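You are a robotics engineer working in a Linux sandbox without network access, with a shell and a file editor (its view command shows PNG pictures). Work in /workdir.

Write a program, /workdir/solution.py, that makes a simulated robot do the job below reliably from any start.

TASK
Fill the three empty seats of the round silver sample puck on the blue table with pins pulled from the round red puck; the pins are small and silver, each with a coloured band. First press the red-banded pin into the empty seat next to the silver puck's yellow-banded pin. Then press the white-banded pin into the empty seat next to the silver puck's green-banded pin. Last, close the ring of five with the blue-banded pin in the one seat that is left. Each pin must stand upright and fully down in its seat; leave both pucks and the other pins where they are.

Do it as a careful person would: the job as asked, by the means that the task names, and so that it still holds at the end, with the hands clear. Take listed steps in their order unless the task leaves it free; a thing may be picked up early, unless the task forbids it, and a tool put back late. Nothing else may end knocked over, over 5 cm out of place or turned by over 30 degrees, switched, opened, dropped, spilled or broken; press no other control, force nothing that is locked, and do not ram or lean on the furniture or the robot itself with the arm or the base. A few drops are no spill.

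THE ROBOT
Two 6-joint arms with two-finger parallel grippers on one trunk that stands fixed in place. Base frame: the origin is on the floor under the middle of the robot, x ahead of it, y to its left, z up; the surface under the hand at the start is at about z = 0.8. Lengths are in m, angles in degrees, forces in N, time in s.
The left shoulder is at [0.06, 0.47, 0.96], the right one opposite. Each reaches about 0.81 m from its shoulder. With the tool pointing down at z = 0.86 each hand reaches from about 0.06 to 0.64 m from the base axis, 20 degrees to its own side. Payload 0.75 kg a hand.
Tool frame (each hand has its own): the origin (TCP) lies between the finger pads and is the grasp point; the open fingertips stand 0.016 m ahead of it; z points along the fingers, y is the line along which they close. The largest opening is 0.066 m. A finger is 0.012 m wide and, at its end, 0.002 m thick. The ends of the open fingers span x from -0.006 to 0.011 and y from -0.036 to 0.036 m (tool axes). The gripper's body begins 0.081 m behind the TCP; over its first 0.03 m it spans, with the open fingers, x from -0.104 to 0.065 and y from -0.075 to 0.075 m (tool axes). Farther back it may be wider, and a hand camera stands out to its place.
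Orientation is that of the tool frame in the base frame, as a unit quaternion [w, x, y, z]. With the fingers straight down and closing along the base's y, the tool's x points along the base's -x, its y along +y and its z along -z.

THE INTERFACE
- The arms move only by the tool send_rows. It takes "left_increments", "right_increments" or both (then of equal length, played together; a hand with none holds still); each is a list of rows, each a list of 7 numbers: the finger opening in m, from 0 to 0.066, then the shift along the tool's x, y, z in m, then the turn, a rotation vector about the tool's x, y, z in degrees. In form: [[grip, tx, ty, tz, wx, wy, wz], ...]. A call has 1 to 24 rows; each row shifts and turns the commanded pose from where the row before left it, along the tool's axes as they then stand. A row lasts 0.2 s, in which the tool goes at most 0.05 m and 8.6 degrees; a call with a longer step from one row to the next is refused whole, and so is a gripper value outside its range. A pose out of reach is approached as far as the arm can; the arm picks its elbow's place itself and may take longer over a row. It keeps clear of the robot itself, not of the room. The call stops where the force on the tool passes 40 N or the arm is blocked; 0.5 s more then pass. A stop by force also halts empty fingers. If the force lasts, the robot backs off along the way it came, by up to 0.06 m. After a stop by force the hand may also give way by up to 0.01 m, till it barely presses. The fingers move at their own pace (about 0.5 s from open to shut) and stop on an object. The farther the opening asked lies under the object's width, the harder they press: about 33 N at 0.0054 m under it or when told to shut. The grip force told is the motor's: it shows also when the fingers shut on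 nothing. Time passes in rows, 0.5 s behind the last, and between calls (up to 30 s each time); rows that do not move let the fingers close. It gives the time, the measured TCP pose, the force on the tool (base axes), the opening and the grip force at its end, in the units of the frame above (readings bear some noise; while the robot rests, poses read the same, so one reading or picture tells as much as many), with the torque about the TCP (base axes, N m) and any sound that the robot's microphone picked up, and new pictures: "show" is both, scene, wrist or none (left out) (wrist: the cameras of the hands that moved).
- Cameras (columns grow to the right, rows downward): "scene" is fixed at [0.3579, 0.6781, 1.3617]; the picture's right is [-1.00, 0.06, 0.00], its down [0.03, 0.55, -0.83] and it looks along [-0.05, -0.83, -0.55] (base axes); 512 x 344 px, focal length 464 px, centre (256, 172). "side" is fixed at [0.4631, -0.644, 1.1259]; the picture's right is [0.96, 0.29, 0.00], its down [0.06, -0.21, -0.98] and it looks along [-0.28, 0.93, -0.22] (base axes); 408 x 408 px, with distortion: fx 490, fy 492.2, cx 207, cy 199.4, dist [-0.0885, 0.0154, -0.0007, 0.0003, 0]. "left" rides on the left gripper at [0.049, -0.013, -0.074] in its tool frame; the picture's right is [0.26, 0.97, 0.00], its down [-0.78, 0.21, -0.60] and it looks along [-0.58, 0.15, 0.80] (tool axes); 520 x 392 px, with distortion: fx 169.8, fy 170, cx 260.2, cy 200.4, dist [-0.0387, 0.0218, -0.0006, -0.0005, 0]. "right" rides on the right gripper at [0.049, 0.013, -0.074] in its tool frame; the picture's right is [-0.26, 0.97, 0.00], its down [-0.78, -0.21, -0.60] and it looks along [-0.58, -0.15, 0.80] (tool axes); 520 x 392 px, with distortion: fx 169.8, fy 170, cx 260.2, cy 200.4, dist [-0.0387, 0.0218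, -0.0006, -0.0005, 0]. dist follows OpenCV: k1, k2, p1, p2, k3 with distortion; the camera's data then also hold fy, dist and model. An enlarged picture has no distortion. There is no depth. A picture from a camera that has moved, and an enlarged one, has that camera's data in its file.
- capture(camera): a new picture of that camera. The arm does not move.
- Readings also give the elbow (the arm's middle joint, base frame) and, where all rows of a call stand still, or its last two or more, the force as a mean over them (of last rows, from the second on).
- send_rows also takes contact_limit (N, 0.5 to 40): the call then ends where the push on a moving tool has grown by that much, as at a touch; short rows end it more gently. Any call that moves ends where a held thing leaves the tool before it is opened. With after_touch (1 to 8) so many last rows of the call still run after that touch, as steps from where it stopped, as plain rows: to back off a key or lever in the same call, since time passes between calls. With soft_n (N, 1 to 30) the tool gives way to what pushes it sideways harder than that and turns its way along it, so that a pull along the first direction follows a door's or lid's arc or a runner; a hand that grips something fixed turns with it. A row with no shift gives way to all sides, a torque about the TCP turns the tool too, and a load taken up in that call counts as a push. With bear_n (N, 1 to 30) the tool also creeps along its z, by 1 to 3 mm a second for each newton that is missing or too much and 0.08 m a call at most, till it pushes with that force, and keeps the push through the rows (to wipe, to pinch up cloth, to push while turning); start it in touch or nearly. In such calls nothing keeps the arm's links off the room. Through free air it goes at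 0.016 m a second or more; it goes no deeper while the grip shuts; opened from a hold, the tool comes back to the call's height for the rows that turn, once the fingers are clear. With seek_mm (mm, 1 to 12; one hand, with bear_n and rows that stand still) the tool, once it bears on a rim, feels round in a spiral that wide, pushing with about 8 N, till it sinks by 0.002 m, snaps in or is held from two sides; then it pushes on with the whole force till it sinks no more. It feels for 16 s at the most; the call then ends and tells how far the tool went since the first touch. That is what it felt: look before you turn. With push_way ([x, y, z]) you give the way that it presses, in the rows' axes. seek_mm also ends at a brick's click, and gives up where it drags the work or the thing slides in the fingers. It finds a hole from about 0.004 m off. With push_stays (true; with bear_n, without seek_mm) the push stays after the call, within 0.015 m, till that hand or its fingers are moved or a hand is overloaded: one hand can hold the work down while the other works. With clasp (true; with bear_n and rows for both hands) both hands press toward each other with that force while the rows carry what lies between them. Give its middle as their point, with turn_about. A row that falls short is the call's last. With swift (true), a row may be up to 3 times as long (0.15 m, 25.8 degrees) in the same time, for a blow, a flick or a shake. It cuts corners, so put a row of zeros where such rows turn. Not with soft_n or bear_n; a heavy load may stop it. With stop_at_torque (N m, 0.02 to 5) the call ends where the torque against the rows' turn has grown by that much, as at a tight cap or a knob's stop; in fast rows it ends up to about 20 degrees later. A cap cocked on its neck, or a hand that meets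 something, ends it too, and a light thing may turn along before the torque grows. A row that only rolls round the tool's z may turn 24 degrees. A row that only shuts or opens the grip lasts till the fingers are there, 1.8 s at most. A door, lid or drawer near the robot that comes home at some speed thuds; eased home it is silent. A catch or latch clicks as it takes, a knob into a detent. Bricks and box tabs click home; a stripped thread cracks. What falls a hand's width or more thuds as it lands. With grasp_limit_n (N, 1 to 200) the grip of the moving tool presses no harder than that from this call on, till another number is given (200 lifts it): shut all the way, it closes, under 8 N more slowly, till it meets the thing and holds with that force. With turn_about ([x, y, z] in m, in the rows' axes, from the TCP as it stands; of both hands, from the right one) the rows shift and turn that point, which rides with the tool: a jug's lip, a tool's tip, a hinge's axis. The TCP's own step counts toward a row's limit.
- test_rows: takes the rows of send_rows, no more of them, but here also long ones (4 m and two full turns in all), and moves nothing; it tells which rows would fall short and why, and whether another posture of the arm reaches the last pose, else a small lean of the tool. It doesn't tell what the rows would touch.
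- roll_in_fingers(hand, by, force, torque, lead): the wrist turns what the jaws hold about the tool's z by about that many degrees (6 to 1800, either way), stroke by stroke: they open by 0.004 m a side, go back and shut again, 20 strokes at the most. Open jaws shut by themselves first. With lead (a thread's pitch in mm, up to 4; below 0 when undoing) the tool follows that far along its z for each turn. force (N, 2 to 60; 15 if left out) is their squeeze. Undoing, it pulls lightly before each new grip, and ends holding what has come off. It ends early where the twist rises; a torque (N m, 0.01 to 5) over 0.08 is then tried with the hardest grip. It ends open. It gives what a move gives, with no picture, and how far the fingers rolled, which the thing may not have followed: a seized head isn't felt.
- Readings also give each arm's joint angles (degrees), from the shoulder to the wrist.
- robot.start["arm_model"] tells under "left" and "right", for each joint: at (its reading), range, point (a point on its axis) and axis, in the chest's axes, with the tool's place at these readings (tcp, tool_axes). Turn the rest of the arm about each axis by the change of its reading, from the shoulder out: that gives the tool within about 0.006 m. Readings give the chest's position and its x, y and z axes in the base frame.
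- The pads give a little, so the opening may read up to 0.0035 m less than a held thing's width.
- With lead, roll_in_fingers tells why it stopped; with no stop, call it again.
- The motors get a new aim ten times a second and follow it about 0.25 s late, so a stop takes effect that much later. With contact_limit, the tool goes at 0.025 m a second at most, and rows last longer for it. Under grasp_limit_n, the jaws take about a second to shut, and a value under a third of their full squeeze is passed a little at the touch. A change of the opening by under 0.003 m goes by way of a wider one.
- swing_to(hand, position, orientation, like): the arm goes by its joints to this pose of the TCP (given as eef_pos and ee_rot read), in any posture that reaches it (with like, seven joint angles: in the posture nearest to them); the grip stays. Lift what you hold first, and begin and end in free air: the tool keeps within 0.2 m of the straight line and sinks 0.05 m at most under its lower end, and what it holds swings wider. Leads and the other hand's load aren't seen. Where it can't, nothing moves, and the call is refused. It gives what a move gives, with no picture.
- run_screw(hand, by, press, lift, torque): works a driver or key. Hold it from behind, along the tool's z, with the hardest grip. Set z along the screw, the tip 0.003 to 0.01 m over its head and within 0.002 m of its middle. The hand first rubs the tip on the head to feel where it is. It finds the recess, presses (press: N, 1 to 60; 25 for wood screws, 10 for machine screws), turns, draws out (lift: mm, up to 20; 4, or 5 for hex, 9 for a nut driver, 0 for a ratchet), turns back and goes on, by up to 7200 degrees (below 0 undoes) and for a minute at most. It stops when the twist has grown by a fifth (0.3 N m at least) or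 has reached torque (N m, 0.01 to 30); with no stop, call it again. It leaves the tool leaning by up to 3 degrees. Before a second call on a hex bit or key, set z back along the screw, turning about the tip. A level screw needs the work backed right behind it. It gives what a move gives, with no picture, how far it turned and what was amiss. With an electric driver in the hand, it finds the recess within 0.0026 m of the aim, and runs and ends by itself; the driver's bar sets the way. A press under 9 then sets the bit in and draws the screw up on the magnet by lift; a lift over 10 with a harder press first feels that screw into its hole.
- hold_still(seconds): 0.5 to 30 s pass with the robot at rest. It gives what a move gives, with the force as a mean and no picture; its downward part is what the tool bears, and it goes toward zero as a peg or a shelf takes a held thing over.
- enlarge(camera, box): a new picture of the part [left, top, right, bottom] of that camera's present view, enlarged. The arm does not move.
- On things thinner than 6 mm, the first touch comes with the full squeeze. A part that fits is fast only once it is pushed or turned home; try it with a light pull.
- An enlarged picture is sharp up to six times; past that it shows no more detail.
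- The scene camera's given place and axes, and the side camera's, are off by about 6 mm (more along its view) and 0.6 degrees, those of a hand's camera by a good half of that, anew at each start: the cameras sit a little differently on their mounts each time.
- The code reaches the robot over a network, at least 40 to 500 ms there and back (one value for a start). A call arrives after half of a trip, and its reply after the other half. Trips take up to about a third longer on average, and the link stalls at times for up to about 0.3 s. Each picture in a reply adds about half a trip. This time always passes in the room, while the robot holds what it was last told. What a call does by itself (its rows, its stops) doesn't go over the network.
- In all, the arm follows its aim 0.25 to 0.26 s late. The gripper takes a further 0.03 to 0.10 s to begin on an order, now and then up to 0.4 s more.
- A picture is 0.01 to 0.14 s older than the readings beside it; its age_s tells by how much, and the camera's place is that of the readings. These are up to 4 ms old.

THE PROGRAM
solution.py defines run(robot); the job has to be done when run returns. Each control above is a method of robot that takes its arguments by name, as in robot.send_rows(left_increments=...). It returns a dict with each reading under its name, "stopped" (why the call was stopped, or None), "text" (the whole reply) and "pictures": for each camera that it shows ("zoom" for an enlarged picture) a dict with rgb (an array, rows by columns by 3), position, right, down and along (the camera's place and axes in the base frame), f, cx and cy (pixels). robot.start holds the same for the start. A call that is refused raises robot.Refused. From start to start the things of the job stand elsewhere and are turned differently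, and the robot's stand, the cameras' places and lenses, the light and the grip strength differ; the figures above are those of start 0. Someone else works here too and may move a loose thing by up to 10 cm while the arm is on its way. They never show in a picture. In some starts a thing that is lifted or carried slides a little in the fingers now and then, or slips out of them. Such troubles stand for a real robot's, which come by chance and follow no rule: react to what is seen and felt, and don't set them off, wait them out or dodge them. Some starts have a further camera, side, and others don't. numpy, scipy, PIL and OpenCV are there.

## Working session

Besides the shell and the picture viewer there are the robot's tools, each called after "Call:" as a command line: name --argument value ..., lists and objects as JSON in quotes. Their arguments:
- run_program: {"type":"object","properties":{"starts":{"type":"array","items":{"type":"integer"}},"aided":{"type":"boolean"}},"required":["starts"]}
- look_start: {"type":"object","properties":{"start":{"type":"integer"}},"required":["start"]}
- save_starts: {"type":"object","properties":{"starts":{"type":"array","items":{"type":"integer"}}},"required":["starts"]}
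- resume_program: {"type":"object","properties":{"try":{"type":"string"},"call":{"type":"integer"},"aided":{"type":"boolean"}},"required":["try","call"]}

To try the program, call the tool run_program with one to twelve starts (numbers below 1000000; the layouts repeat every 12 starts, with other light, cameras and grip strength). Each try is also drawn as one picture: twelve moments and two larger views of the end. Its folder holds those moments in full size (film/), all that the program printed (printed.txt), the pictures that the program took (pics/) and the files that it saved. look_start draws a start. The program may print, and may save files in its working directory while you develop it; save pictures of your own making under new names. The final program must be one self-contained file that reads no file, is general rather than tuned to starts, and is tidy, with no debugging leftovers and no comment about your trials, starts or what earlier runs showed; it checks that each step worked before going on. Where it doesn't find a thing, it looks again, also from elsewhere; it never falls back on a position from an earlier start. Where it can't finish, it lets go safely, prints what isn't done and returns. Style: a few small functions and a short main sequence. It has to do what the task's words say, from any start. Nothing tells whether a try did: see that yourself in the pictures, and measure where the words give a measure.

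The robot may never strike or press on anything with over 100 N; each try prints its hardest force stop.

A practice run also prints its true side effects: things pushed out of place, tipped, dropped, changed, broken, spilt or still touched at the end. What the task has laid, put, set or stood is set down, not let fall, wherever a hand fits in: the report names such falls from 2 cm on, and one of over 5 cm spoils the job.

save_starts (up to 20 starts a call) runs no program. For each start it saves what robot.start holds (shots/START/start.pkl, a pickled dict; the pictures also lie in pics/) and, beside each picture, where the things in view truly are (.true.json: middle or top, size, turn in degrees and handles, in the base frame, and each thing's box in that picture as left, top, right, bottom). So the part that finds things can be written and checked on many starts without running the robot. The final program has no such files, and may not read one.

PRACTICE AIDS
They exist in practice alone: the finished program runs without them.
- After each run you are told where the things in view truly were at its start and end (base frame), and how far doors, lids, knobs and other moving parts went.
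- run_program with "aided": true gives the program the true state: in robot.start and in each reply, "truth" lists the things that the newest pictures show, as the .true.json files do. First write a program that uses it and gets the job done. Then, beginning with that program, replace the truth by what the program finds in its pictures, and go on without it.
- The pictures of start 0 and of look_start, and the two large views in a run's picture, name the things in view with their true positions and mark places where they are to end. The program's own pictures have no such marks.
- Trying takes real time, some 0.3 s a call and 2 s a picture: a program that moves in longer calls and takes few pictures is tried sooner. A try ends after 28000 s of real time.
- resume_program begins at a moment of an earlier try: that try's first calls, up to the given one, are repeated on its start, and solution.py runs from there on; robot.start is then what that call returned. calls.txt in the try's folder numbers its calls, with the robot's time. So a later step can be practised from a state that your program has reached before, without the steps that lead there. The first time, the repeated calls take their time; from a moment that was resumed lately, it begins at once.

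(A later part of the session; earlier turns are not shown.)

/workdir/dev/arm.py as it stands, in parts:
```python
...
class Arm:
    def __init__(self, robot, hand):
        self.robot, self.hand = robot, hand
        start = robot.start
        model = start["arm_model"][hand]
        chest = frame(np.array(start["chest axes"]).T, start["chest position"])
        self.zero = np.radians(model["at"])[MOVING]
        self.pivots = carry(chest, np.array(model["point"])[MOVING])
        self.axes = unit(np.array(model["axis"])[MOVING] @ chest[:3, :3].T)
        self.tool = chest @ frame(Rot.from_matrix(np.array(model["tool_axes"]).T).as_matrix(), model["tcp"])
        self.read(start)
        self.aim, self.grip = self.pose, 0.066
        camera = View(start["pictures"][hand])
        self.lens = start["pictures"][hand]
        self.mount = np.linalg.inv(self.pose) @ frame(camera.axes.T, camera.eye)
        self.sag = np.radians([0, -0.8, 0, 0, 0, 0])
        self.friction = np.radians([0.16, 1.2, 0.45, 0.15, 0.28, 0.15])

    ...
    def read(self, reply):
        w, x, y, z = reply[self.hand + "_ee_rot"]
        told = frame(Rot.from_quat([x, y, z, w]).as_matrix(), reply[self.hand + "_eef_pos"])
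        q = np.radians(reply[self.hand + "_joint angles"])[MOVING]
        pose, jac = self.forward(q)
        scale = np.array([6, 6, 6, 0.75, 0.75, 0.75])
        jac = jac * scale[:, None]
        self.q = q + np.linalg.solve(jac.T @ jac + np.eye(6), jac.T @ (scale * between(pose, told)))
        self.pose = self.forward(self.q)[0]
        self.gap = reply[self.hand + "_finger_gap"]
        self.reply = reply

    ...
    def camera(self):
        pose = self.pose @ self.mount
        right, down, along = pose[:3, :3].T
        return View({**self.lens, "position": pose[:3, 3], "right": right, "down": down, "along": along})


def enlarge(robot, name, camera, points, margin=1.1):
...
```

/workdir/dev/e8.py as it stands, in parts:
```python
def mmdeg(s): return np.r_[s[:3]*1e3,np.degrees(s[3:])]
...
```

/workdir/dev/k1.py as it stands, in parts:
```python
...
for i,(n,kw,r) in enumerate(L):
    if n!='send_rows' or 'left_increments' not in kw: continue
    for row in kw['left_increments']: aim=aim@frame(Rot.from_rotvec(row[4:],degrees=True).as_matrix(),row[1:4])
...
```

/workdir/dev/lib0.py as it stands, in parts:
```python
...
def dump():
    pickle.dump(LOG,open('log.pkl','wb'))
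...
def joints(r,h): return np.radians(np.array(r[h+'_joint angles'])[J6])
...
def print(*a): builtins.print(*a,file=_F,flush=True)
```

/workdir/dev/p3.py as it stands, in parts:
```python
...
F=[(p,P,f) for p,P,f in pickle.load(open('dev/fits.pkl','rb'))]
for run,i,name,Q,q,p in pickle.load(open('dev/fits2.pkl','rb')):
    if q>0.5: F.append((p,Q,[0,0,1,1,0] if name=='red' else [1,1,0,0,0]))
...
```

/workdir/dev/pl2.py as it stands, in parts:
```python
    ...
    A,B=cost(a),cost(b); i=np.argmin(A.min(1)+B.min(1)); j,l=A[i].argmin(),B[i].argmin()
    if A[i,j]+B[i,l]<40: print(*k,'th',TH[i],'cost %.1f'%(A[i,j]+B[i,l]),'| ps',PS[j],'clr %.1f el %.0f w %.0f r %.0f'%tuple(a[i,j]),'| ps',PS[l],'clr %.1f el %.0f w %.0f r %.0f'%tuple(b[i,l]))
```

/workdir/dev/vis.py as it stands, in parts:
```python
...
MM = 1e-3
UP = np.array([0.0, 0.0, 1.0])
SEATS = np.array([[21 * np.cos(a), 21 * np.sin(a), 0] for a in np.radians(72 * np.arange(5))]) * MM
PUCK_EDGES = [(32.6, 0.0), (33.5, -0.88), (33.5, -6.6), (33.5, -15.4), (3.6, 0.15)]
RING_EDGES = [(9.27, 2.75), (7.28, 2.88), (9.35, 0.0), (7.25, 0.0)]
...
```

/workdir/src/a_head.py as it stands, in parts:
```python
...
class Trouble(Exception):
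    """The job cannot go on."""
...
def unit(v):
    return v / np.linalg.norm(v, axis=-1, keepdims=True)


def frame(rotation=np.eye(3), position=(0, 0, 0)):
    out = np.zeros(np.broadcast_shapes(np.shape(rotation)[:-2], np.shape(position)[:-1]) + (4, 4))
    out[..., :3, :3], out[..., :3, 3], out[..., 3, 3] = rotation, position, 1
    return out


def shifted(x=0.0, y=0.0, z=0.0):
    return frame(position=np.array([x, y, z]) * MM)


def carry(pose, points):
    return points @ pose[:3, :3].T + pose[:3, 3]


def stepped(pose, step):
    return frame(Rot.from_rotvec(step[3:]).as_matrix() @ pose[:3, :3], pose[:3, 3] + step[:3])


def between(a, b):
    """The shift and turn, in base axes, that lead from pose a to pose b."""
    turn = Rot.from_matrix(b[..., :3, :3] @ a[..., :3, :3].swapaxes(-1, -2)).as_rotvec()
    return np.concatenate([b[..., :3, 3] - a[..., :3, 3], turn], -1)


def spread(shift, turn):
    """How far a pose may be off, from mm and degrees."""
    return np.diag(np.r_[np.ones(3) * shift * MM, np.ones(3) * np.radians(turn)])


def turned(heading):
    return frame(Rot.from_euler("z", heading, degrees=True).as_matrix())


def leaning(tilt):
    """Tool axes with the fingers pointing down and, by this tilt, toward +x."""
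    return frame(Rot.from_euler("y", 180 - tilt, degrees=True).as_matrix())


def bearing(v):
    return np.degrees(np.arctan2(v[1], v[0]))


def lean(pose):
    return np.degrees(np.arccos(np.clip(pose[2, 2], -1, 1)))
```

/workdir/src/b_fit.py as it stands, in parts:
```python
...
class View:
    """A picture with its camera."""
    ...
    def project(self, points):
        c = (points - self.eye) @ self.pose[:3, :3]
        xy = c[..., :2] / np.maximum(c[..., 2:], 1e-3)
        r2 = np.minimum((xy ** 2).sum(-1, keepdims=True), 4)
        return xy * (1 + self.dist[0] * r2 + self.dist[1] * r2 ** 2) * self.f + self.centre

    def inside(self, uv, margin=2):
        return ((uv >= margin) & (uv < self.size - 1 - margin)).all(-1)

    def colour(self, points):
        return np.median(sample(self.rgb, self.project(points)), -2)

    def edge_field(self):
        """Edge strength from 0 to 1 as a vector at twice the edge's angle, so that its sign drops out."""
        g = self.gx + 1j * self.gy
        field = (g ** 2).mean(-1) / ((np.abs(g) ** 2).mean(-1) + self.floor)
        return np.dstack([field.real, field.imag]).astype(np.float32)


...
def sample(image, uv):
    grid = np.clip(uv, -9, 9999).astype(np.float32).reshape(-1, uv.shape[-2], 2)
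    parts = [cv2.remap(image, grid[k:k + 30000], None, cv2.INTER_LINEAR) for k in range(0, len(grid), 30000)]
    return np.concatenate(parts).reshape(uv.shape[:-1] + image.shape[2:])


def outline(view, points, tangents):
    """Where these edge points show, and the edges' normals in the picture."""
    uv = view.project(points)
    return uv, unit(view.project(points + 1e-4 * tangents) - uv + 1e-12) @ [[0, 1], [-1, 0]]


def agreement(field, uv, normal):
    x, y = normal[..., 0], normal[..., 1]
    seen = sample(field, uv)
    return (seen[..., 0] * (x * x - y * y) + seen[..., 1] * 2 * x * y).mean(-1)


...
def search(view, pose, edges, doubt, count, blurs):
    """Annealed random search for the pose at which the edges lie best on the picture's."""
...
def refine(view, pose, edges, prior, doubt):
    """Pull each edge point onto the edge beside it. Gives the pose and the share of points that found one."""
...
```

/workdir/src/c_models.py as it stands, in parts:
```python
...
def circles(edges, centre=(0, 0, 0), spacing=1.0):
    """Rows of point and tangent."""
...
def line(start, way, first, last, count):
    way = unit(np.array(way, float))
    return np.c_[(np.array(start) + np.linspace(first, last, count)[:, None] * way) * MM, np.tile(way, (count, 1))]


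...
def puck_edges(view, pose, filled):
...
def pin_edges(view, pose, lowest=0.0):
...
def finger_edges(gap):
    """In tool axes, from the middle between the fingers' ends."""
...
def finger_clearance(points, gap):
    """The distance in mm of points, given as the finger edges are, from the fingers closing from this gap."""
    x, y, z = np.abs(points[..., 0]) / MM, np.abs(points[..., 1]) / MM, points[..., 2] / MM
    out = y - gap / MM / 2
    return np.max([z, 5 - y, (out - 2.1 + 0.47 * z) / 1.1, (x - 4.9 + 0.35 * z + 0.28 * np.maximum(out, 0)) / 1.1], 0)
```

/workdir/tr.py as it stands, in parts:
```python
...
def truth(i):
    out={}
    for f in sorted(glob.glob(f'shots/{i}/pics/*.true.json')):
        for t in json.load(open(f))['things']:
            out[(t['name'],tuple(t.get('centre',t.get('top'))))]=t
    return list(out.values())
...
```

```bash
cd /workdir; cat > src/d_arm.py <<'E'
# ---------------------------------------------------------------- the arm

class Arm:
    """Kinematics and motion of one arm with soft, sticky joints."""

    JOINTS = [0, 1, 3, 4, 5, 6]
    FINE = [1, 3, 4, 5]
    FRICTION = np.radians([0.16, 1.3, 0.45, 0.15, 0.28, 0.15])

    def __init__(self, robot, name):
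        self.robot, self.name = robot, name
        model = robot.start["arm_model"][name]
        chest = frame(np.array(robot.start["chest axes"]).T, robot.start["chest position"])
        self.zero = np.radians(model["at"])[self.JOINTS]
        self.limits = np.radians(model["range"])[self.JOINTS]
        self.pivots = carry(chest, np.array(model["point"])[self.JOINTS])
        self.axes = unit(np.array(model["axis"])[self.JOINTS] @ chest[:3, :3].T)
        self.tool = chest @ frame(Rot.from_matrix(np.array(model["tool_axes"]).T).as_matrix(), model["tcp"])
        self.shoulder = self.pivots[1]
        self.sag = np.radians([0, -0.8, 0, 0, 0, 0])
        self.read(robot.start)
        self.aim, self.grip = self.pose, min(self.gap, 0.066)

    def forward(self, q):
        """The tool's pose and the Jacobian, for one set of joint angles or many."""
        link, ways, places = frame(position=np.zeros(q.shape[:-1] + (3,))), [], []
        for k, (axis, pivot) in enumerate(zip(self.axes, self.pivots)):
            ways.append(link[..., :3, :3] @ axis)
            places.append(link[..., :3, :3] @ pivot + link[..., :3, 3])
            turn = Rot.from_rotvec(axis * (q - self.zero)[..., k, None]).as_matrix()
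            link = link @ frame(turn, pivot - turn @ pivot)
        pose = link @ self.tool
        columns = [np.concatenate([np.cross(w, pose[..., :3, 3] - p), w], -1) for w, p in zip(ways, places)]
        return pose, np.stack(columns, -1)

    def inverse(self, goal, q):
        for _ in range(40):
            pose, jac = self.forward(q)
            back = jac.swapaxes(-1, -2)
            step = np.linalg.solve(back @ jac + 1e-5 * np.eye(6), back @ between(pose, goal)[..., None])[..., 0]
            size = np.abs(step).max(-1, keepdims=True)
            q = np.clip(q + step * 0.25 / np.maximum(size, 0.25), *self.limits.T)
            if size.max() < 1e-6:
                break
        return q

    def read(self, reply):
        """Take the joint angles, made finer by the pose that is told with them."""
        w, x, y, z = reply[self.name + "_ee_rot"]
        told = frame(Rot.from_quat([x, y, z, w]).as_matrix(), reply[self.name + "_eef_pos"])
        q = np.radians(reply[self.name + "_joint angles"])[self.JOINTS]
        pose, jac = self.forward(q)
        weight = np.array([6, 6, 6, 0.75, 0.75, 0.75])
        jac = jac * weight[:, None]
        self.q = q + np.linalg.solve(jac.T @ jac + np.eye(6), jac.T @ (weight * between(pose, told)))
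        self.pose = self.forward(self.q)[0]
        self.gap = reply[self.name + "_finger_gap"]

    def send(self, poses):
        rows = []
        for pose in poses:
            step = np.linalg.inv(self.aim) @ pose
            rows.append([self.grip, *step[:3, 3].tolist(), *Rot.from_matrix(step[:3, :3]).as_rotvec(True).tolist()])
            self.aim = pose
        for first in range(0, len(rows), 24):
            reply = self.robot.send_rows(**{self.name + "_increments": rows[first:first + 24]}, show="none")
            self.read(reply)
            if reply["stopped"]:
                self.aim = self.pose
                return False
        return True

    def follow(self, path, learn):
        """Go through these joint angles. Each joint is led by its friction and left in the middle of it."""
        path = np.array(path)
        ways = np.diff(path, axis=0)
        ways = np.sign(ways) * (np.abs(ways) * len(ways) > np.radians(0.02))
        aims = path + self.sag + np.vstack([ways[:1], ways]) * self.FRICTION
        done = self.send(self.forward(np.vstack([aims, aims[-1], aims[-1], path[-1] + self.sag]))[0])
        dbg('      dq', np.degrees(path[-1] - path[0]), 'miss', np.degrees(self.q - path[-1]), 'sag', np.degrees(self.sag))
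        if done:
            self.sag = self.sag + learn * np.clip(path[-1] - self.q, -0.012, 0.012)
        return done

    def move(self, goal, pace=0.02):
        """Take the tool along a straight line."""
        for _ in range(3):
            step = between(self.pose, goal)
            count = int(np.ceil(max(np.linalg.norm(step[:3]) / pace, np.linalg.norm(step[3:]) / 0.07, 1)))
            path = [self.q]
            for k in range(1, count + 1):
                path.append(self.inverse(stepped(self.pose, step * k / count), path[-1]))
            if self.follow(path, 0.5):
                return
            pace /= 2
        raise Trouble(f"the {self.name} arm is blocked")

    def rates(self, q, point):
        """How a point in tool axes moves with each joint, and how the fingers' line of closing tips."""
        pose, jac = self.forward(q)
        return np.vstack([jac[:3] + np.cross(jac[3:].T, pose[:3, :3] @ point).T, np.cross(pose[:3, 1], UP) @ jac[3:]])

    def nudge(self, point, shift, learn=0.3):
        """Shift a point by the shoulder's pitch and the wrist alone, which is finer than with all joints."""
        count = int(np.linalg.norm(shift) / (3 * MM)) + 1
        path = [self.q]
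        for _ in range(count):
            step = np.zeros(6)
            step[self.FINE] = np.linalg.solve(self.rates(path[-1], point)[:, self.FINE], np.r_[shift / count, 0])
            path.append(path[-1] + step)
        self.follow(path, learn)

    def dip(self, point, depth):
        """Lower a point by the shoulder's pitch alone; what it meets is pressed softly."""
        step = np.eye(6)[1] * -depth / self.rates(self.q, point)[2, 1]
        self.follow(np.linspace(self.q, self.q + step, int(depth / (2 * MM)) + 2), 0)

    def set_grip(self, opening):
        self.grip = opening
        self.send([self.forward(self.q + self.sag)[0]] * 5)

    def park(self):
        self.move(frame(position=[0.27, 0.42 * np.sign(self.shoulder[1]), 1.08]) @ leaning(0), 0.03)


E
cat > src/e_see.py <<'E'
# ---------------------------------------------------------------- finding the pucks and their pins

BANDS = {"red": (130, 30, 22), "yellow": (150, 115, 25), "green": (20, 85, 45), "blue": (25, 45, 125),
         "white": (130, 130, 125)}
RIM = circles([(33.2, -0.4)], spacing=6)


def band_colour(view, pin):
    toward = np.radians(bearing(carry(np.linalg.inv(pin), view.eye)) + np.linspace(-50, 50, 21))
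    return view.colour(carry(pin, np.c_[5.3 * np.cos(toward), 5.3 * np.sin(toward), 0 * toward + 4.1] * MM))


def likeness(colour):
    """How like each of the bands this colour is."""
    return unit(np.array(list(BANDS.values())) + 8.0) @ unit(colour + 8.0)


class Puck:
    """A puck's pose as the working hand sees it, and the pins in its five seats."""

    def __init__(self, name):
        self.name = name
        self.pose = None
        self.bands = [None] * 5
        self.pins = [None] * 5

    def seat(self, k, heading=0.0):
        return self.pose @ frame(position=SEATS[k]) @ turned(heading - bearing(self.pose[:3, 0]))

    def needles(self, but):
        return np.array([carry(self.pose, SEATS[k] + z * MM * UP)
                         for k in range(5) if self.bands[k] and k != but for z in (12, 15, 18)]).reshape(-1, 3)

    def has_colour(self, view, pose):
        red, green, _ = view.colour(carry(pose, circles([(10, 0), (31, 0)], spacing=4)[:, :3]))
        return (red > 1.35 * green) == (self.name == "red")

    def spot(self, view):
        """Look all over the table for a disc of the puck's size and colour."""
        grid = np.stack(np.meshgrid(np.arange(0.25, 0.78, 0.003), np.arange(-0.55, 0.55, 0.003), PUCK_TOP), -1)[:, :, 0]
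        shown = view.inside(view.project(grid), 5)
        score = np.zeros(shown.shape, np.float32)
        if shown.any():
            field = cv2.GaussianBlur(view.edge_field(), (0, 0), 0.7)
            score[shown] = agreement(field, *outline(view, grid[shown][:, None] + RIM[:, :3], RIM[:, 3:]))
        peaks = (score == cv2.dilate(score, np.ones((27, 27)))) & (score > 0.48)
        for place in grid[peaks][np.argsort(-score[peaks])]:
            if self.has_colour(view, frame(position=place)):
                self.pose = frame(position=place)
                return True
        return False

    def fit(self, view, doubt, hidden, **effort):
        def model(pose):
            edges = puck_edges(view, pose, self.bands)
            return edges[sample(hidden, view.project(carry(pose, edges[:, :3]))) < 0.5]

        pose, quality = fit(view, self.pose, model, doubt, **effort)
        dbg('    fit', self.name, 'q %.2f' % quality, mmdeg(between(self.pose, pose)))
        if quality > 0.36:
            self.pose = pose
        return quality > 0.36

    def find(self, view, hidden):
        """Fit the puck near its rough place, whichever way it is turned, and read its pins."""
        body = circles(PUCK_EDGES[:2] + PUCK_EDGES[4:], spacing=1)
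        pose = search(view, self.pose, body, spread(10, 3), 9000, (3, 2.2, 1.6, 1.2, 0.9, 0.6, 0.4))
        rings = np.vstack([circles(RING_EDGES[:2], seat) for seat in SEATS])
        field = cv2.GaussianBlur(view.edge_field(), (0, 0), 3)
        pose = max((pose @ turned(a) for a in range(-36, 36, 2)),
                   key=lambda p: agreement(field, *outline(view, carry(p, rings[:, :3]), rings[:, 3:] @ p[:3, :3].T)))
        self.pose, self.bands = pose, [None] * 5
        if not (self.has_colour(view, pose) and self.fit(view, spread(4, 3), hidden, count=6000, blurs=(1.3, 1, 0.8, 0.6, 0.45, 0.3, 0.2))):
            return False
        self.read_pins(view)
        return self.fit(view, spread(1.5, 1), hidden)

    def read_pins(self, view):
        doubt = np.diag([0.8 * MM, 0.8 * MM, 0.2 * MM, 0.03, 0.03, 0.01])
        fits = [fit(view, self.seat(k), lambda pose: pin_edges(view, pose, 3), doubt, 900) for k in range(5)]
        filled = [k for k in range(5) if fits[k][1] > 0.42]
        self.bands, self.pins = [None] * 5, [None] * 5
        if filled:
            match = np.array([likeness(band_colour(view, fits[k][0])) for k in filled])
            for row, band in zip(*linear_sum_assignment(match, maximize=True)):
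                self.bands[filled[row]] = list(BANDS)[band]
                self.pins[filled[row]] = np.linalg.inv(self.seat(filled[row])) @ fits[filled[row]][0]
        for k in range(5): dbg('    seat', k, self.bands[k], 'q %.2f' % fits[k][1], band_colour(view, fits[k][0]), mmdeg(between(self.seat(k), fits[k][0]))[:5])


E
cat > src/f_hand.py <<'E'
# ---------------------------------------------------------------- the hand and its camera

OPEN = 0.016
PINCH_HEIGHT = 3.9
HOVER = 48


class Lost(Exception):
    """A puck or the held pin is not where it was; a new look is needed."""


class Hand(Arm):
    def __init__(self, robot, name):
        super().__init__(robot, name)
        self.lens = View(robot.start["pictures"][name])
        self.mount = np.linalg.inv(self.pose) @ self.lens.pose
        self.tips = shifted(2.5, 0, 16)
        self.tips_seen = False
        self.pin = self.pinch(20)
        self.holding = False

    def pinch(self, tilt):
        """Where, in tool axes, a pin's foot stands when the fingers' lower corners have it at this tilt."""
        return self.tips @ shifted(x=4.9) @ np.linalg.inv(leaning(tilt)) @ shifted(z=-PINCH_HEIGHT)

    def zoom(self, points, margin):
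        self.lens.pose = self.pose @ self.mount
        uv, full = self.lens.project(points), self.lens.size
        low, high = uv.min(0), uv.max(0)
        size = full * np.clip(((high - low) / full).max() * margin, 1 / 6, 1)
        corner = np.clip((low + high - size) / 2, 0, full - size)
        box = np.r_[np.ceil(corner), np.floor(corner + size)].astype(int).tolist()
        view = View(self.robot.enlarge(camera=self.name, box=box)["pictures"]["zoom"])
        view.pose = self.lens.pose
        return view

    def hidden(self, view):
        """A mask of what the fingers and the held pin cover."""
        y = self.gap / MM / 2
        finger = np.array([[s * (5.5 + slope * d), y - 0.7 + out * (3.3 + 0.5 * d), -d]
                           for s in (1, -1) for d in (-0.5, 45) for out, slope in ((0, 0.35), (1, 0.2))]) * MM
        solids = [carry(self.pose @ self.tips, finger * [1, s, 1]) for s in (1, -1)]
        if self.holding:
            solids.append(carry(self.pose @ self.pin, circles([(6.4, 0), (5.6, 7)])[:, :3]))
        mask = np.zeros(view.rgb.shape[:2], np.float32)
        for points in solids:
            cv2.fillConvexPoly(mask, cv2.convexHull(view.project(points).astype(np.int32)), 1)
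        return mask

    def see_tips(self):
        """Measure where the fingers' ends lie for this camera."""
        self.set_grip(0.05)
        edges, tips = finger_edges(self.gap), self.pose @ self.tips
        view = self.zoom(carry(tips, edges[:, :3]), 1.3)
        tips, quality = fit(view, tips, lambda _: edges, spread(3, 0.3), 6000, (1.6, 1.3, 1, 0.8, 0.6, 0.45, 0.3, 0.2))
        dbg('  tips %.2f' % quality, mmdeg(between(self.tips, np.linalg.inv(self.pose) @ tips)))
        if quality > 0.6:
            self.tips, self.tips_seen = np.linalg.inv(self.pose) @ tips, True
        self.set_grip(OPEN)

    def see_pin(self, view=None):
        """Measure how the held pin sits in the fingers."""
        pin = self.pose @ self.pin
        view = view or self.zoom(carry(pin, 8 * MM * UP)[None], 1)
        rough = search(view, pin, pin_edges(view, pin), spread(1.5, 4), 2400, (0.8, 0.6, 0.4, 0.25, 0.18))
        pin, quality = refine(view, rough, pin_edges(view, rough), pin, spread(1, 3))
        dbg('    pin q %.2f' % quality, mmdeg(between(np.eye(4), np.linalg.inv(self.pose @ self.pin) @ pin))[:5], 'corner at', carry(np.linalg.inv(pin) @ self.pose @ self.tips, np.array([4.9 * MM, 0, 0])) / MM, 'gap', self.gap)
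        if self.gap < 0.006 or quality < 0.35:
            raise Lost
        self.pin = np.linalg.inv(self.pose) @ pin

    def track(self, puck, far=False):
        view = self.zoom(carry(puck.pose, RIM[:, :3]), 1.15)
        if self.holding:
            self.see_pin(view)
        if not far and puck.fit(view, spread(1.5, 0.8), self.hidden(view)):
            return
        if not puck.fit(view, spread(4, 2.5), self.hidden(view), count=6000, blurs=(1.6, 1.3, 1, 0.8, 0.6, 0.45, 0.3, 0.2)):
            raise Lost

    def offset(self, seat):
        """Where the pin's foot is, or will be, from this seat, in mm."""
        return (np.linalg.inv(seat) @ self.pose @ self.pin)[:3, 3] / MM

    def shift_pin(self, seat, to, learn=0.3):
        self.nudge(self.pin[:3, 3], seat[:3, :3] @ (to - self.offset(seat)) * MM, learn)

    def bring_pin(self, pose, pace=0.02):
        self.move(pose @ np.linalg.inv(self.pin), pace)


E
cat > src/g_plan.py <<'E'
# ---------------------------------------------------------------- choosing how to hold the hand

TILTS = np.arange(15, 46, 3)
SWINGS = np.arange(-60, 61, 10)


def strain(hand, spot, needles, pin):
    """For each heading, how awkward it is to bring the pin's foot onto this spot."""
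    out = bearing(spot[:3, 3] - hand.shoulder)
    goals = spot @ turned(out + SWINGS - bearing(spot[:3, 0])) @ np.linalg.inv(pin)
    q = hand.inverse(goals, np.tile(np.radians([-out, 35, 80, 0, 50, 0]), (len(goals), 1)))
    short = np.linalg.norm(between(hand.forward(q)[0], goals), axis=1) > MM
    room = np.array([finger_clearance(carry(np.linalg.inv(goal @ hand.tips), needles), OPEN).min(initial=9)
                     for goal in goals])
    elbow, wrist = np.degrees(q[:, 2]), np.degrees(q[:, 4])
    cost = (np.maximum(3.5 - room, 0) ** 2 + (np.maximum(55 - elbow, 0) / 6) ** 2
            + (np.maximum(30 - wrist, 0) / 8) ** 2 + (SWINGS / 30) ** 2 + 1000 * short)
    best = cost.argmin()
    strain.last = room[best], elbow[best], wrist[best], SWINGS[best]  # dbg(
    return cost[best], out + SWINGS[best]


def best_tilt(hand, *visits):
    """The tilt that suits all these spots, each given with the needles around it."""
    costs = [sum(strain(hand, *visit, hand.pinch(tilt))[0] for visit in visits) + ((tilt - 24) / 15) ** 2
             for tilt in TILTS]
    return TILTS[np.argmin(costs)], min(costs)


E
cat > dev/pl.py <<'E'
import pickle,sys,time
sys.path.insert(0,'.'); from tr import truth
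dbg=lambda *a:None
for f in 'a_head b_fit c_models d_arm e_see f_hand g_plan'.split(): exec(open(f'src/{f}.py').read())
np.set_printoptions(precision=1,suppress=True,linewidth=200)
for s in range(12):
    class R: start=pickle.load(open(f'shots/{s}/start.pkl','rb'))
    T=truth(s if s!=5 else 17); P={}
    for n in('red','silver'):
        t=[t for t in T if t['name']==n+' sample puck'][0]; P[n]=Puck(n); P[n].pose=frame(position=[*t['centre'][:2],0.822])@turned(t['yaw'])
    for h in('left','right'):
        A=Hand(R,h); t0=time.time()
        if max(np.linalg.norm((P[n].pose[:3,3]-A.shoulder)[:2]) for n in P)>0.74: continue
        P['red'].bands=[1]*5; P['silver'].bands=[1,1,0,0,0]
        for col,kr,ks in(('red',0,2),('white',4,4),('blue',1,3)):
            V=[(P[n].seat(k),P[n].needles(k)) for n,k in(('red',kr),('silver',ks))]
            th,c=best_tilt(A,*V); o=''
            for v in V: strain(A,*v,A.pinch(th)); o+=' | clr %.1f el %.0f w %.0f sw %d'%strain.last
            if c>0.6: print(s,h,col,th,'%.1f'%c,o)
            P['red'].bands[kr]=0; P['silver'].bands[ks]=1
print(time.time()-t0)
E
python3 dev/pl.py
```

```text
1 left red 42 2.7  | clr 3.4 el 51 w 37 sw 20 | clr 9.0 el 72 w 28 sw -20
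1 left white 36 0.8  | clr 3.7 el 58 w 36 sw 10 | clr 9.0 el 55 w 37 sw 0
1 left blue 42 2.8  | clr 4.3 el 51 w 37 sw -20 | clr 8.9 el 69 w 30 sw 20
1 right red 45 5.1  | clr 9.0 el 94 w 30 sw 30 | clr 9.0 el 46 w 30 sw 0
1 right white 42 2.5  | clr 9.0 el 93 w 30 sw 30 | clr 9.0 el 53 w 30 sw 0
1 right blue 42 2.5  | clr 6.0 el 85 w 32 sw -30 | clr 9.0 el 54 w 29 sw 0
2 left red 45 7.1  | clr 2.1 el 47 w 36 sw 20 | clr 5.8 el 120 w 28 sw 30
2 left white 42 3.0  | clr 3.5 el 55 w 35 sw 20 | clr 9.0 el 125 w 27 sw 30
2 left blue 45 3.2  | clr 4.5 el 54 w 28 sw -10 | clr 9.0 el 126 w 29 sw -30
2 right red 42 3.1  | clr 9.0 el 124 w 27 sw 30 | clr 5.0 el 51 w 33 sw 10
2 right white 39 3.1  | clr 9.0 el 123 w 26 sw 30 | clr 3.1 el 52 w 39 sw -20
2 right blue 45 8.1  | clr 9.0 el 120 w 28 sw 30 | clr 1.6 el 49 w 35 sw -20
3 right red 21 0.9  | clr 6.7 el 132 w 25 sw 20 | clr 3.5 el 56 w 53 sw 0
4 right red 45 5.9  | clr 9.0 el 79 w 24 sw 20 | clr 9.0 el 45 w 31 sw 0
4 right white 45 6.3  | clr 9.0 el 79 w 24 sw 20 | clr 9.0 el 44 w 31 sw 0
4 right blue 45 2.9  | clr 9.0 el 71 w 27 sw 20 | clr 9.0 el 53 w 26 sw 0
6 left red 33 1026.5  | clr 3.5 el 26 w 64 sw 40 | clr 3.2 el 78 w 30 sw -10
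6 left white 45 18.4  | clr 3.1 el 34 w 42 sw 20 | clr 4.0 el 56 w 64 sw -60
6 left blue 45 32.1  | clr 0.9 el 27 w 39 sw 0 | clr 3.3 el 71 w 43 sw 40
7 right red 45 7.5  | clr 9.0 el 78 w 33 sw 30 | clr 9.0 el 42 w 32 sw 0
7 right white 45 3.4  | clr 9.0 el 81 w 32 sw -30 | clr 9.0 el 52 w 27 sw 0
7 right blue 42 2.5  | clr 9.0 el 71 w 29 sw 20 | clr 9.0 el 50 w 32 sw 0
8 right red 36 1.7  | clr 9.0 el 102 w 29 sw 30 | clr 9.0 el 57 w 36 sw 0
8 right white 45 3.3  | clr 9.0 el 110 w 28 sw 30 | clr 5.2 el 53 w 28 sw -10
8 right blue 36 1.8  | clr 6.5 el 95 w 31 sw -30 | clr 5.3 el 53 w 38 sw 0
10 left red 45 6.8  | clr 5.0 el 47 w 36 sw 20 | clr 3.7 el 94 w 47 sw -50
10 left white 39 3.0  | clr 5.2 el 51 w 40 sw 20 | clr 6.5 el 107 w 28 sw -30
10 left blue 45 6.3  | clr 4.1 el 48 w 36 sw -20 | clr 2.4 el 105 w 28 sw -30
10 right white 30 1.0  | clr 9.0 el 100 w 28 sw -20 | clr 4.5 el 52 w 46 sw 10
6.723403930664062e-05
```

```bash
cd /workdir; cat > src/h_job.py <<'E'
# ---------------------------------------------------------------- the steps of the job

def spot(robot, puck, cameras):
    """Find the puck's rough place in the first of these cameras that shows it."""
    for name in cameras:
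        if name in robot.start["pictures"] and puck.spot(View(robot.capture(camera=name)["pictures"][name])):
            dbg('  spot', puck.name, name, puck.pose[:3, 3] * 1e3)
            return True
    return False


def hover(hand, puck):
    """Bring the fingers well over the puck, coming in from above."""
    above = puck.pose @ shifted(z=HOVER)
    if not hand.holding:
        hand.pin = hand.pinch(best_tilt(hand, (above, np.zeros((0, 3))))[0])
    cost, heading = strain(hand, above, np.zeros((0, 3)), hand.pin)
    if cost >= 1000:
        raise Trouble(f"the {puck.name} puck is out of reach")
    goal = above @ turned(heading - bearing(above[:3, 0]))
    now = (hand.pose @ hand.pin)[:3, 3]
    if now[2] > goal[2, 3] + 0.08:
        hand.bring_pin(goal @ shifted(x=-60, z=70), 0.03)
    elif now[2] < goal[2, 3] - 0.01:
        hand.nudge(hand.pin[:3, 3], (goal[2, 3] - now[2]) * UP)
    hand.bring_pin(goal, 0.015)


def survey(hand, puck):
    """Look at the puck from close by. Where it is not found, draw back and look for it again."""
    for cameras in (["scene", "side", hand.name], [hand.name, "side", "scene"], ["side", "scene", hand.name], None):
        hover(hand, puck)
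        if not hand.tips_seen:
            hand.see_tips()
        view = hand.zoom(carry(puck.pose, RIM[:, :3]), 1.7)
        before = puck.pose
        if puck.find(view, hand.hidden(view)) and hand.tips_seen:
            dbg('  survey', puck.name, puck.bands, puck.pose[:3, 3] * 1e3, 'lean %.1f' % lean(puck.pose))
            return
        puck.pose = before
        if cameras:
            hand.bring_pin(hand.pose @ hand.pin @ shifted(x=-90, z=70))
            spot(hand.robot, puck, cameras)
    raise Trouble(f"the {puck.name} puck is not found")


def approach(hand, puck, k, height):
    """Bring the pin's foot, upright, to this height over seat k, turned so that the fingers miss the other pins."""
    cost, heading = strain(hand, puck.seat(k), puck.needles(k), hand.pin)
    dbg('  approach', puck.name, k, 'cost %.1f' % cost, 'clr %.1f el %.0f w %.0f sw %d' % strain.last)
    if cost >= 1000:
        raise Trouble(f"a seat of the {puck.name} puck is out of reach")
    for level in (height + 12, height, height, height):
        hand.bring_pin(puck.seat(k, heading) @ shifted(z=level), 0.008)
        hand.track(puck, far=True)
        off = np.linalg.inv(puck.seat(k, heading)) @ hand.pose @ hand.pin
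        dbg('  coarse', mmdeg(between(np.eye(4), off)))
        if level == height and lean(off) < 1.2 and np.linalg.norm(off[:2, 3]) < 4 * MM:
            break
    return heading


def pick(hand, puck, k, tilt):
    hand.pin = hand.pinch(tilt)
    heading = approach(hand, puck, k, 22)
    for _ in range(25):
        foot = puck.seat(k, heading) @ frame(position=np.r_[(np.linalg.inv(puck.seat(k, heading)) @ puck.seat(k) @ puck.pins[k])[:2, 3] * 0, 0])
        x, y, z = hand.offset(foot)
        dbg('  pick at', np.array([x, y, z]))
        if abs(x) < 0.9 and abs(y) < 1.2 and abs(z) < 0.7:
            break
        hand.shift_pin(foot, UP * (7 if z > 11 or (z > 4 and np.hypot(x, y) > 1.8) else 0))
        hand.track(puck)
    else:
        raise Trouble("the fingers do not settle at the pin")
    hand.set_grip(0.0)
    hand.holding = True
    hand.pin = np.linalg.inv(hand.pose) @ foot
    hand.see_pin()
    puck.bands[k] = None
    hand.dip(hand.pin[:3, 3], -6 * MM) if False else None
    hand.shift_pin(foot, UP * 26)
    hand.see_pin()


def insert(hand, puck, k):
    heading = approach(hand, puck, k, 24)
    tried = False
    for _ in range(30):
        seat = puck.seat(k, heading)
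        at = hand.offset(seat)
        way = seat[:3, :3].T @ hand.rates(hand.q, hand.pin[:3, 3])[:3, 1]
        line = lambda z: UP * 2.5 + way / way[2] * (z - 2.5)
        miss = np.linalg.norm(at - line(at[2]))
        dbg('  insert at', at, 'miss %.2f' % miss)
        if at[2] < 1.8:
            break
        if miss < 0.7 and at[2] < 8 and not tried:
            hand.dip(hand.pin[:3, 3], (at[2] + 2) * MM)
            tried = True
        else:
            hand.shift_pin(seat, line(10 if at[2] > 14 else 5.5))
            tried = False
        hand.track(puck)
    else:
        raise Trouble("the pin does not enter its seat")
    hand.dip(hand.pin[:3, 3], 12 * MM)
    hand.track(puck)
    dbg('  pressed', hand.offset(puck.seat(k, heading)))
    hand.set_grip(0.0)
    hand.set_grip(OPEN)
    hand.holding = False
    hand.shift_pin(puck.seat(k, heading), UP * 26)


def target(silver, colour):
    bands = silver.bands
    if "yellow" not in bands or "green" not in bands:
        raise Trouble("the silver puck's yellow and green pins are not seen")
    yellow, green = bands.index("yellow"), bands.index("green")
    return (yellow + (yellow - green) * {"red": 1, "blue": 2, "white": 3}[colour]) % 5


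def run(robot):
    hands = [Hand(robot, name) for name in ("left", "right")]
    red, silver = Puck("red"), Puck("silver")
    for puck in (red, silver):
        spot(robot, puck, ["scene", "side"])
    hand = min(hands, key=lambda h: max(np.linalg.norm(p.pose[:2, 3] - h.shoulder[:2]) for p in (red, silver)))
    next(h for h in hands if h is not hand).park()
    survey(hand, silver)
    for colour in ("red", "white", "blue"):
        survey(hand, red)
        k, goal = red.bands.index(colour), target(silver, colour)
        tilt, cost = best_tilt(hand, (red.seat(k), red.needles(k)), (silver.seat(goal), silver.needles(goal)))
        dbg('==', colour, hand.name, 'tilt', tilt, 'cost %.1f' % cost)
        pick(hand, red, k, tilt)
        survey(hand, silver)
        insert(hand, silver, target(silver, colour))
        survey(hand, silver)
    hand.bring_pin(hand.pose @ hand.pin @ shifted(x=-90, z=70))
E
cat > dev/hook.py <<'E'


import builtins, pickle, time, traceback
np.set_printoptions(precision=2, suppress=True, linewidth=220)
_F = open('out.txt', 'w'); LOG = []
def dbg(*a): builtins.print('%3d' % (len(LOG) - 1), *a, file=_F, flush=True)
def mmdeg(s): return np.r_[s[:3] * 1e3, np.degrees(s[3:])]
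class Spy:
    def __init__(s, robot): s._r = robot; s.start = robot.start; s.Refused = robot.Refused; LOG.append(('start', {}, robot.start))
    def __getattr__(s, n):
        def f(**kw):
            r = getattr(s._r, n)(**kw); LOG.append((n, kw, r))
            if r.get('stopped') or 'sound' in r['text'] or 'heard' in r['text']: dbg('   !!', n, r.get('stopped'), [l for l in r['text'].split('\n') if not l.startswith(('left_', 'right_', 'chest', 'truth'))])
            return r
        return f
_run = run
def run(robot):
    try: _run(Spy(robot))
    except Exception: dbg(traceback.format_exc()); print('EXC', traceback.format_exc().splitlines()[-1])
    finally: pickle.dump(LOG, open('log.pkl', 'wb'))
E
cat > dev/build.py <<'E'
import sys,glob
src=''.join(open(f).read() for f in sorted(glob.glob('/workdir/src/*.py')))
if sys.argv[1]=='final': src=''.join(l for l in src.splitlines(True) if 'dbg(' not in l)
else: src+=open('/workdir/dev/hook.py').read()
compile(src,'solution.py','exec'); open(sys.argv[2] if len(sys.argv)>2 else '/workdir/solution.py','w').write(src); print(src.count('\n'),'lines')
E
cat > dev/off1.py <<'E'
import pickle,sys,time
def dbg(*a): print(*a)
def mmdeg(s): return np.r_[s[:3] * 1e3, np.degrees(s[3:])]
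import glob
for f in sorted(glob.glob('src/*.py')): exec(open(f).read())
np.set_printoptions(precision=2,suppress=True,linewidth=200)
F=pickle.load(open('dev/fits2.pkl','rb')); rng=np.random.default_rng(1)
for run_,i,name,Q,q,p in [F[0],F[1],F[17],F[18],F[-1]]:
    v=View(p); P=Puck(name); P.pose=frame(position=Q[:3,3]+rng.normal(size=3)*0.006); t=time.time()
    print(i,name,P.find(v,np.zeros(v.rgb.shape[:2],np.float32)),(P.pose-Q)[:3,3]*1e3,time.time()-t)
E
python3 dev/build.py dev && python3 dev/off1.py
```

```text
758 lines
    fit red q 0.60 [ 0.01  0.03 -0.    0.17 -0.26  0.77]
    seat 0 blue q 0.61 [29.79 35.31 73.31] [-0.03 -0.09  0.02 -0.12 -0.19]
    seat 1 green q 0.65 [27.84 67.28 31.57] [ 0.08 -0.03  0.02 -0.16 -0.2 ]
    seat 2 yellow q 0.61 [146.62 111.68  22.36] [ 0.05  0.03  0.04 -0.01  0.  ]
    seat 3 white q 0.60 [112.29 100.44  91.25] [ 0.07 -0.    0.02 -0.06 -0.11]
    seat 4 red q 0.65 [99.47 22.63 15.94] [-0.06 -0.05  0.01 -0.46  0.07]
    fit red q 0.64 [-0.   -0.   -0.01  0.02  0.    0.01]
6 red True [-0.    0.    0.01] 4.8560755252838135
    fit red q 0.56 [-0.2  -0.01  0.01  0.27  0.26 -0.7 ]
    seat 0 blue q 0.67 [22.88 23.79 48.94] [ 0.12 -0.17  0.05 -0.47 -0.65]
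    seat 1 green q 0.66 [23.8  46.53 21.89] [ 0.21 -0.01  0.04  0.26 -0.83]
    seat 2 yellow q 0.65 [148.76 111.76  17.62] [ 0.15  0.08  0.03 -0.16 -0.56]
    seat 3 white q 0.62 [139.19 129.92 116.9 ] [0.04 0.04 0.01 0.02 0.04]
    seat 4 red q 0.65 [90.97 17.98 12.07] [-0.05 -0.15  0.02 -0.62 -0.21]
    fit red q 0.61 [-0.   -0.   -0.    0.01  0.   -0.01]
8 red True [-0.01  0.01  0.02] 5.004886627197266
    fit silver q 0.56 [-0.26  0.13  0.13 -0.13  0.27 -0.62]
    seat 0 None q 0.29 [77.23 74.5  72.12] [-0.78 -1.56  0.03  0.93 -0.69]
    seat 1 yellow q 0.60 [84.54 64.58  9.09] [ 0.06  0.05  0.01  0.31 -0.04]
    seat 2 None q 0.17 [129.54 127.55 129.76] [-4.4  -1.73 -0.14  0.56 -2.08]
    seat 3 None q 0.20 [213.33 212.29 215.79] [-0.93  3.04 -0.18 -2.76 -1.82]
    seat 4 None q 0.19 [192.44 192.44 195.44] [-0.88  2.18 -0.18 -0.95 -0.12]
    fit silver q 0.57 [-0.   -0.   -0.   -0.    0.01 -0.  ]
47 silver True [ 0.   -0.   -0.01] 5.023643493652344
    fit silver q 0.50 [ 0.4  -0.48 -0.56 -0.29 -0.39  0.36]
    seat 0 None q 0.35 [61.22 58.13 57.03] [-0.3   0.54 -0.05 -0.96  0.16]
    seat 1 yellow q 0.59 [78.2  59.25  8.32] [ 0.01  0.01  0.01 -0.03  0.35]
    seat 2 None q 0.22 [169.52 168.4  170.46] [-3.45 -1.86 -0.06  1.   -1.31]
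    seat 3 None q 0.16 [253.63 253.36 254.31] [-0.82  3.33 -0.22 -2.65 -0.54]
    seat 4 None q 0.18 [227.12 225.62 228.87] [-3.75 -0.7  -0.16  0.31 -2.17]
    fit silver q 0.50 [ 0.   -0.   -0.01 -0.01  0.01  0.01]
49 silver True [-0.01  0.01 -0.01] 5.094732046127319
    fit silver q 0.53 [-0.11  0.08 -0.01 -0.23  0.6  -0.29]
    seat 0 green q 0.68 [14.45 47.68 22.46] [ 0.06 -0.15  0.04 -0.29 -0.75]
    seat 1 yellow q 0.55 [78.64 60.05  9.67] [-0.04 -0.    0.01  0.08  0.6 ]
    seat 2 white q 0.60 [96.44 92.44 83.47] [ 1.02 -0.56  0.08 -0.13 -0.24]
    seat 3 None q 0.16 [254.5  254.49 254.57] [-0.85  3.17 -0.22 -2.54 -0.11]
    seat 4 None q 0.15 [226.01 223.15 228.  ] [-2.82 -0.75 -0.12  0.53 -1.84]
    fit silver q 0.56 [-0.01  0.    0.02 -0.02  0.01  0.04]
83 silver True [-0.   -0.    0.01] 4.881169557571411
```

Call:
run_program --starts '[1,4]' --aided true

```text
start 1: the program ran to its end; ended at 78 s after 32 calls; force stops 0; side effects: puck a pin red is still touched; picture: runs/010_start1/film.png
truly, at the start (base frame, m): red sample pin middle [0.485, -0.082, 0.831], turned -90.0 degrees; seat of the silver sample puck top [0.559, 0.055, 0.822], turned -23.0 degrees; white sample pin middle [0.465, -0.067, 0.831], turned -90.0 degrees; seat of the silver sample puck top [0.568, 0.016, 0.822], turned -23.0 degrees; blue sample pin middle [0.505, -0.067, 0.831], turned -90.0 degrees; seat of the silver sample puck top [0.55, 0.032, 0.822], turned -23.0 degrees; yellow sample pin middle [0.473, -0.044, 0.831], turned -90.0 degrees; red sample puck middle [0.485, -0.061, 0.812], turned -90.0 degrees; green sample pin middle [0.497, -0.044, 0.831], turned -90.0 degrees; yellow sample pin middle [0.584, 0.053, 0.831], turned -23.0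 degrees; silver sample puck middle [0.57, 0.037, 0.812], turned -23.0 degrees; green sample pin middle [0.589, 0.029, 0.831], turned -23.0 degrees
truly, at the end (base frame, m): red sample pin middle [0.556, 0.053, 0.866], turned -117.0 degrees; seat of the silver sample puck top [0.559, 0.055, 0.822], turned -23.0 degrees; white sample pin middle [0.464, -0.067, 0.831], turned -91.0 degrees; seat of the silver sample puck top [0.568, 0.016, 0.822], turned -23.0 degrees; blue sample pin middle [0.504, -0.068, 0.831], turned -91.0 degrees; seat of the silver sample puck top [0.55, 0.032, 0.822], turned -23.0 degrees; yellow sample pin middle [0.584, 0.053, 0.831], turned -23.0 degrees; green sample pin middle [0.589, 0.029, 0.831], turned -23.0 degrees; silver sample puck middle [0.57, 0.037, 0.812], turned -23.0 degrees; green sample pin middle [0.497, -0.045, 0.831], turned -91.0 degrees; yellow sample pin middle [0.472, -0.044, 0.831], turned -91.0 degrees; red sample puck middle [0.484, -0.061, 0.812], turned -91.0 degrees; left shutter button middle [0.838, 0.03, 0.863], slid to -0.0 (shut 0.0, open 0.003); x-ray off button middle [0.838, 0.12, 0.863], slid to -0.0 (shut 0.0, open 0.003); right shutter button middle [0.838, -0.06, 0.863], slid to -0.0 (shut 0.0, open 0.003); tool head middle [0.705, -0.254, 0.825], turned 147.0 degrees
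truly, parts that move: left shutter button slides from 0 (shut) to 3 (open) mm: -0 at the start, -0 to -0 on the way, -0 at the end; x-ray off button slides from 0 (shut) to 3 (open) mm: -0 at the start, -0 to -0 on the way, -0 at the end; right shutter button slides from 0 (shut) to 3 (open) mm: -0 at the start, -0 to -0 on the way, -0 at the end; x-ray start button slides from 0 (shut) to 3 (open) mm: -0 at the start, -0 to -0 on the way, -0 at the end; scan button slides from 0 (shut) to 3 (open) mm: -0 at the start, -0 to -0 on the way, -0 at the end
EXC <run_path>.Lost

start 4: the program ran to its end; ended at 27 s after 11 calls; force stops 0; side effects: none; picture: runs/010_start4/film.png
truly, at the start (base frame, m): red sample pin middle [0.435, 0.046, 0.831], turned -90.0 degrees; seat of the silver sample puck top [0.4, 0.173, 0.822], turned 26.0 degrees; white sample pin middle [0.415, 0.061, 0.831], turned -90.0 degrees; seat of the silver sample puck top [0.435, 0.154, 0.822], turned 26.0 degrees; blue sample pin middle [0.455, 0.061, 0.831], turned -90.0 degrees; seat of the silver sample puck top [0.411, 0.151, 0.822], turned 26.0 degrees; yellow sample pin middle [0.418, 0.19, 0.831], turned 26.0 degrees; green sample pin middle [0.44, 0.178, 0.831], turned 26.0 degrees; yellow sample pin middle [0.423, 0.084, 0.831], turned -90.0 degrees; silver sample puck middle [0.421, 0.169, 0.812], turned 26.0 degrees; red sample puck middle [0.435, 0.067, 0.812], turned -90.0 degrees; green sample pin middle [0.447, 0.084, 0.831], turned -90.0 degrees
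truly, at the end (base frame, m): red sample pin middle [0.435, 0.046, 0.831], turned -90.0 degrees; seat of the silver sample puck top [0.4, 0.173, 0.822], turned 26.0 degrees; white sample pin middle [0.415, 0.061, 0.831], turned -90.0 degrees; seat of the silver sample puck top [0.435, 0.154, 0.822], turned 26.0 degrees; blue sample pin middle [0.455, 0.061, 0.831], turned -90.0 degrees; seat of the silver sample puck top [0.411, 0.151, 0.822], turned 26.0 degrees; green sample pin middle [0.447, 0.084, 0.831], turned -90.0 degrees; yellow sample pin middle [0.423, 0.084, 0.831], turned -90.0 degrees; red sample puck middle [0.435, 0.067, 0.812], turned -90.0 degrees; green sample pin middle [0.44, 0.178, 0.831], turned 26.0 degrees; silver sample puck middle [0.421, 0.169, 0.812], turned 26.0 degrees; yellow sample pin middle [0.418, 0.19, 0.831], turned 26.0 degrees; left shutter button middle [0.788, 0.03, 0.863], slid to -0.0 (shut 0.0, open 0.003); x-ray off button middle [0.788, 0.12, 0.863], slid to -0.0 (shut 0.0, open 0.003); tool head middle [0.655, -0.254, 0.825], turned 147.0 degrees; x-ray start button middle [0.788, 0.21, 0.863], slid to -0.0 (shut 0.0, open 0.003)
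truly, parts that move: table top drawer slides from 0 (shut) to 340 (open) mm: 0 at the start, 0 to 0 on the way, 0 at the end; x-ray start button slides from 0 (shut) to 3 (open) mm: -0 at the start, -0 to -0 on the way, -0 at the end; x-ray off button slides from 0 (shut) to 3 (open) mm: -0 at the start, -0 to -0 on the way, -0 at the end; left shutter button slides from 0 (shut) to 3 (open) mm: -0 at the start, -0 to -0 on the way, -0 at the end; right shutter button slides from 0 (shut) to 3 (open) mm: -0 at the start, -0 to -0 on the way, -0 at the end
EXC <run_path>.Trouble: the silver puck's yellow and green pins are not seen
```

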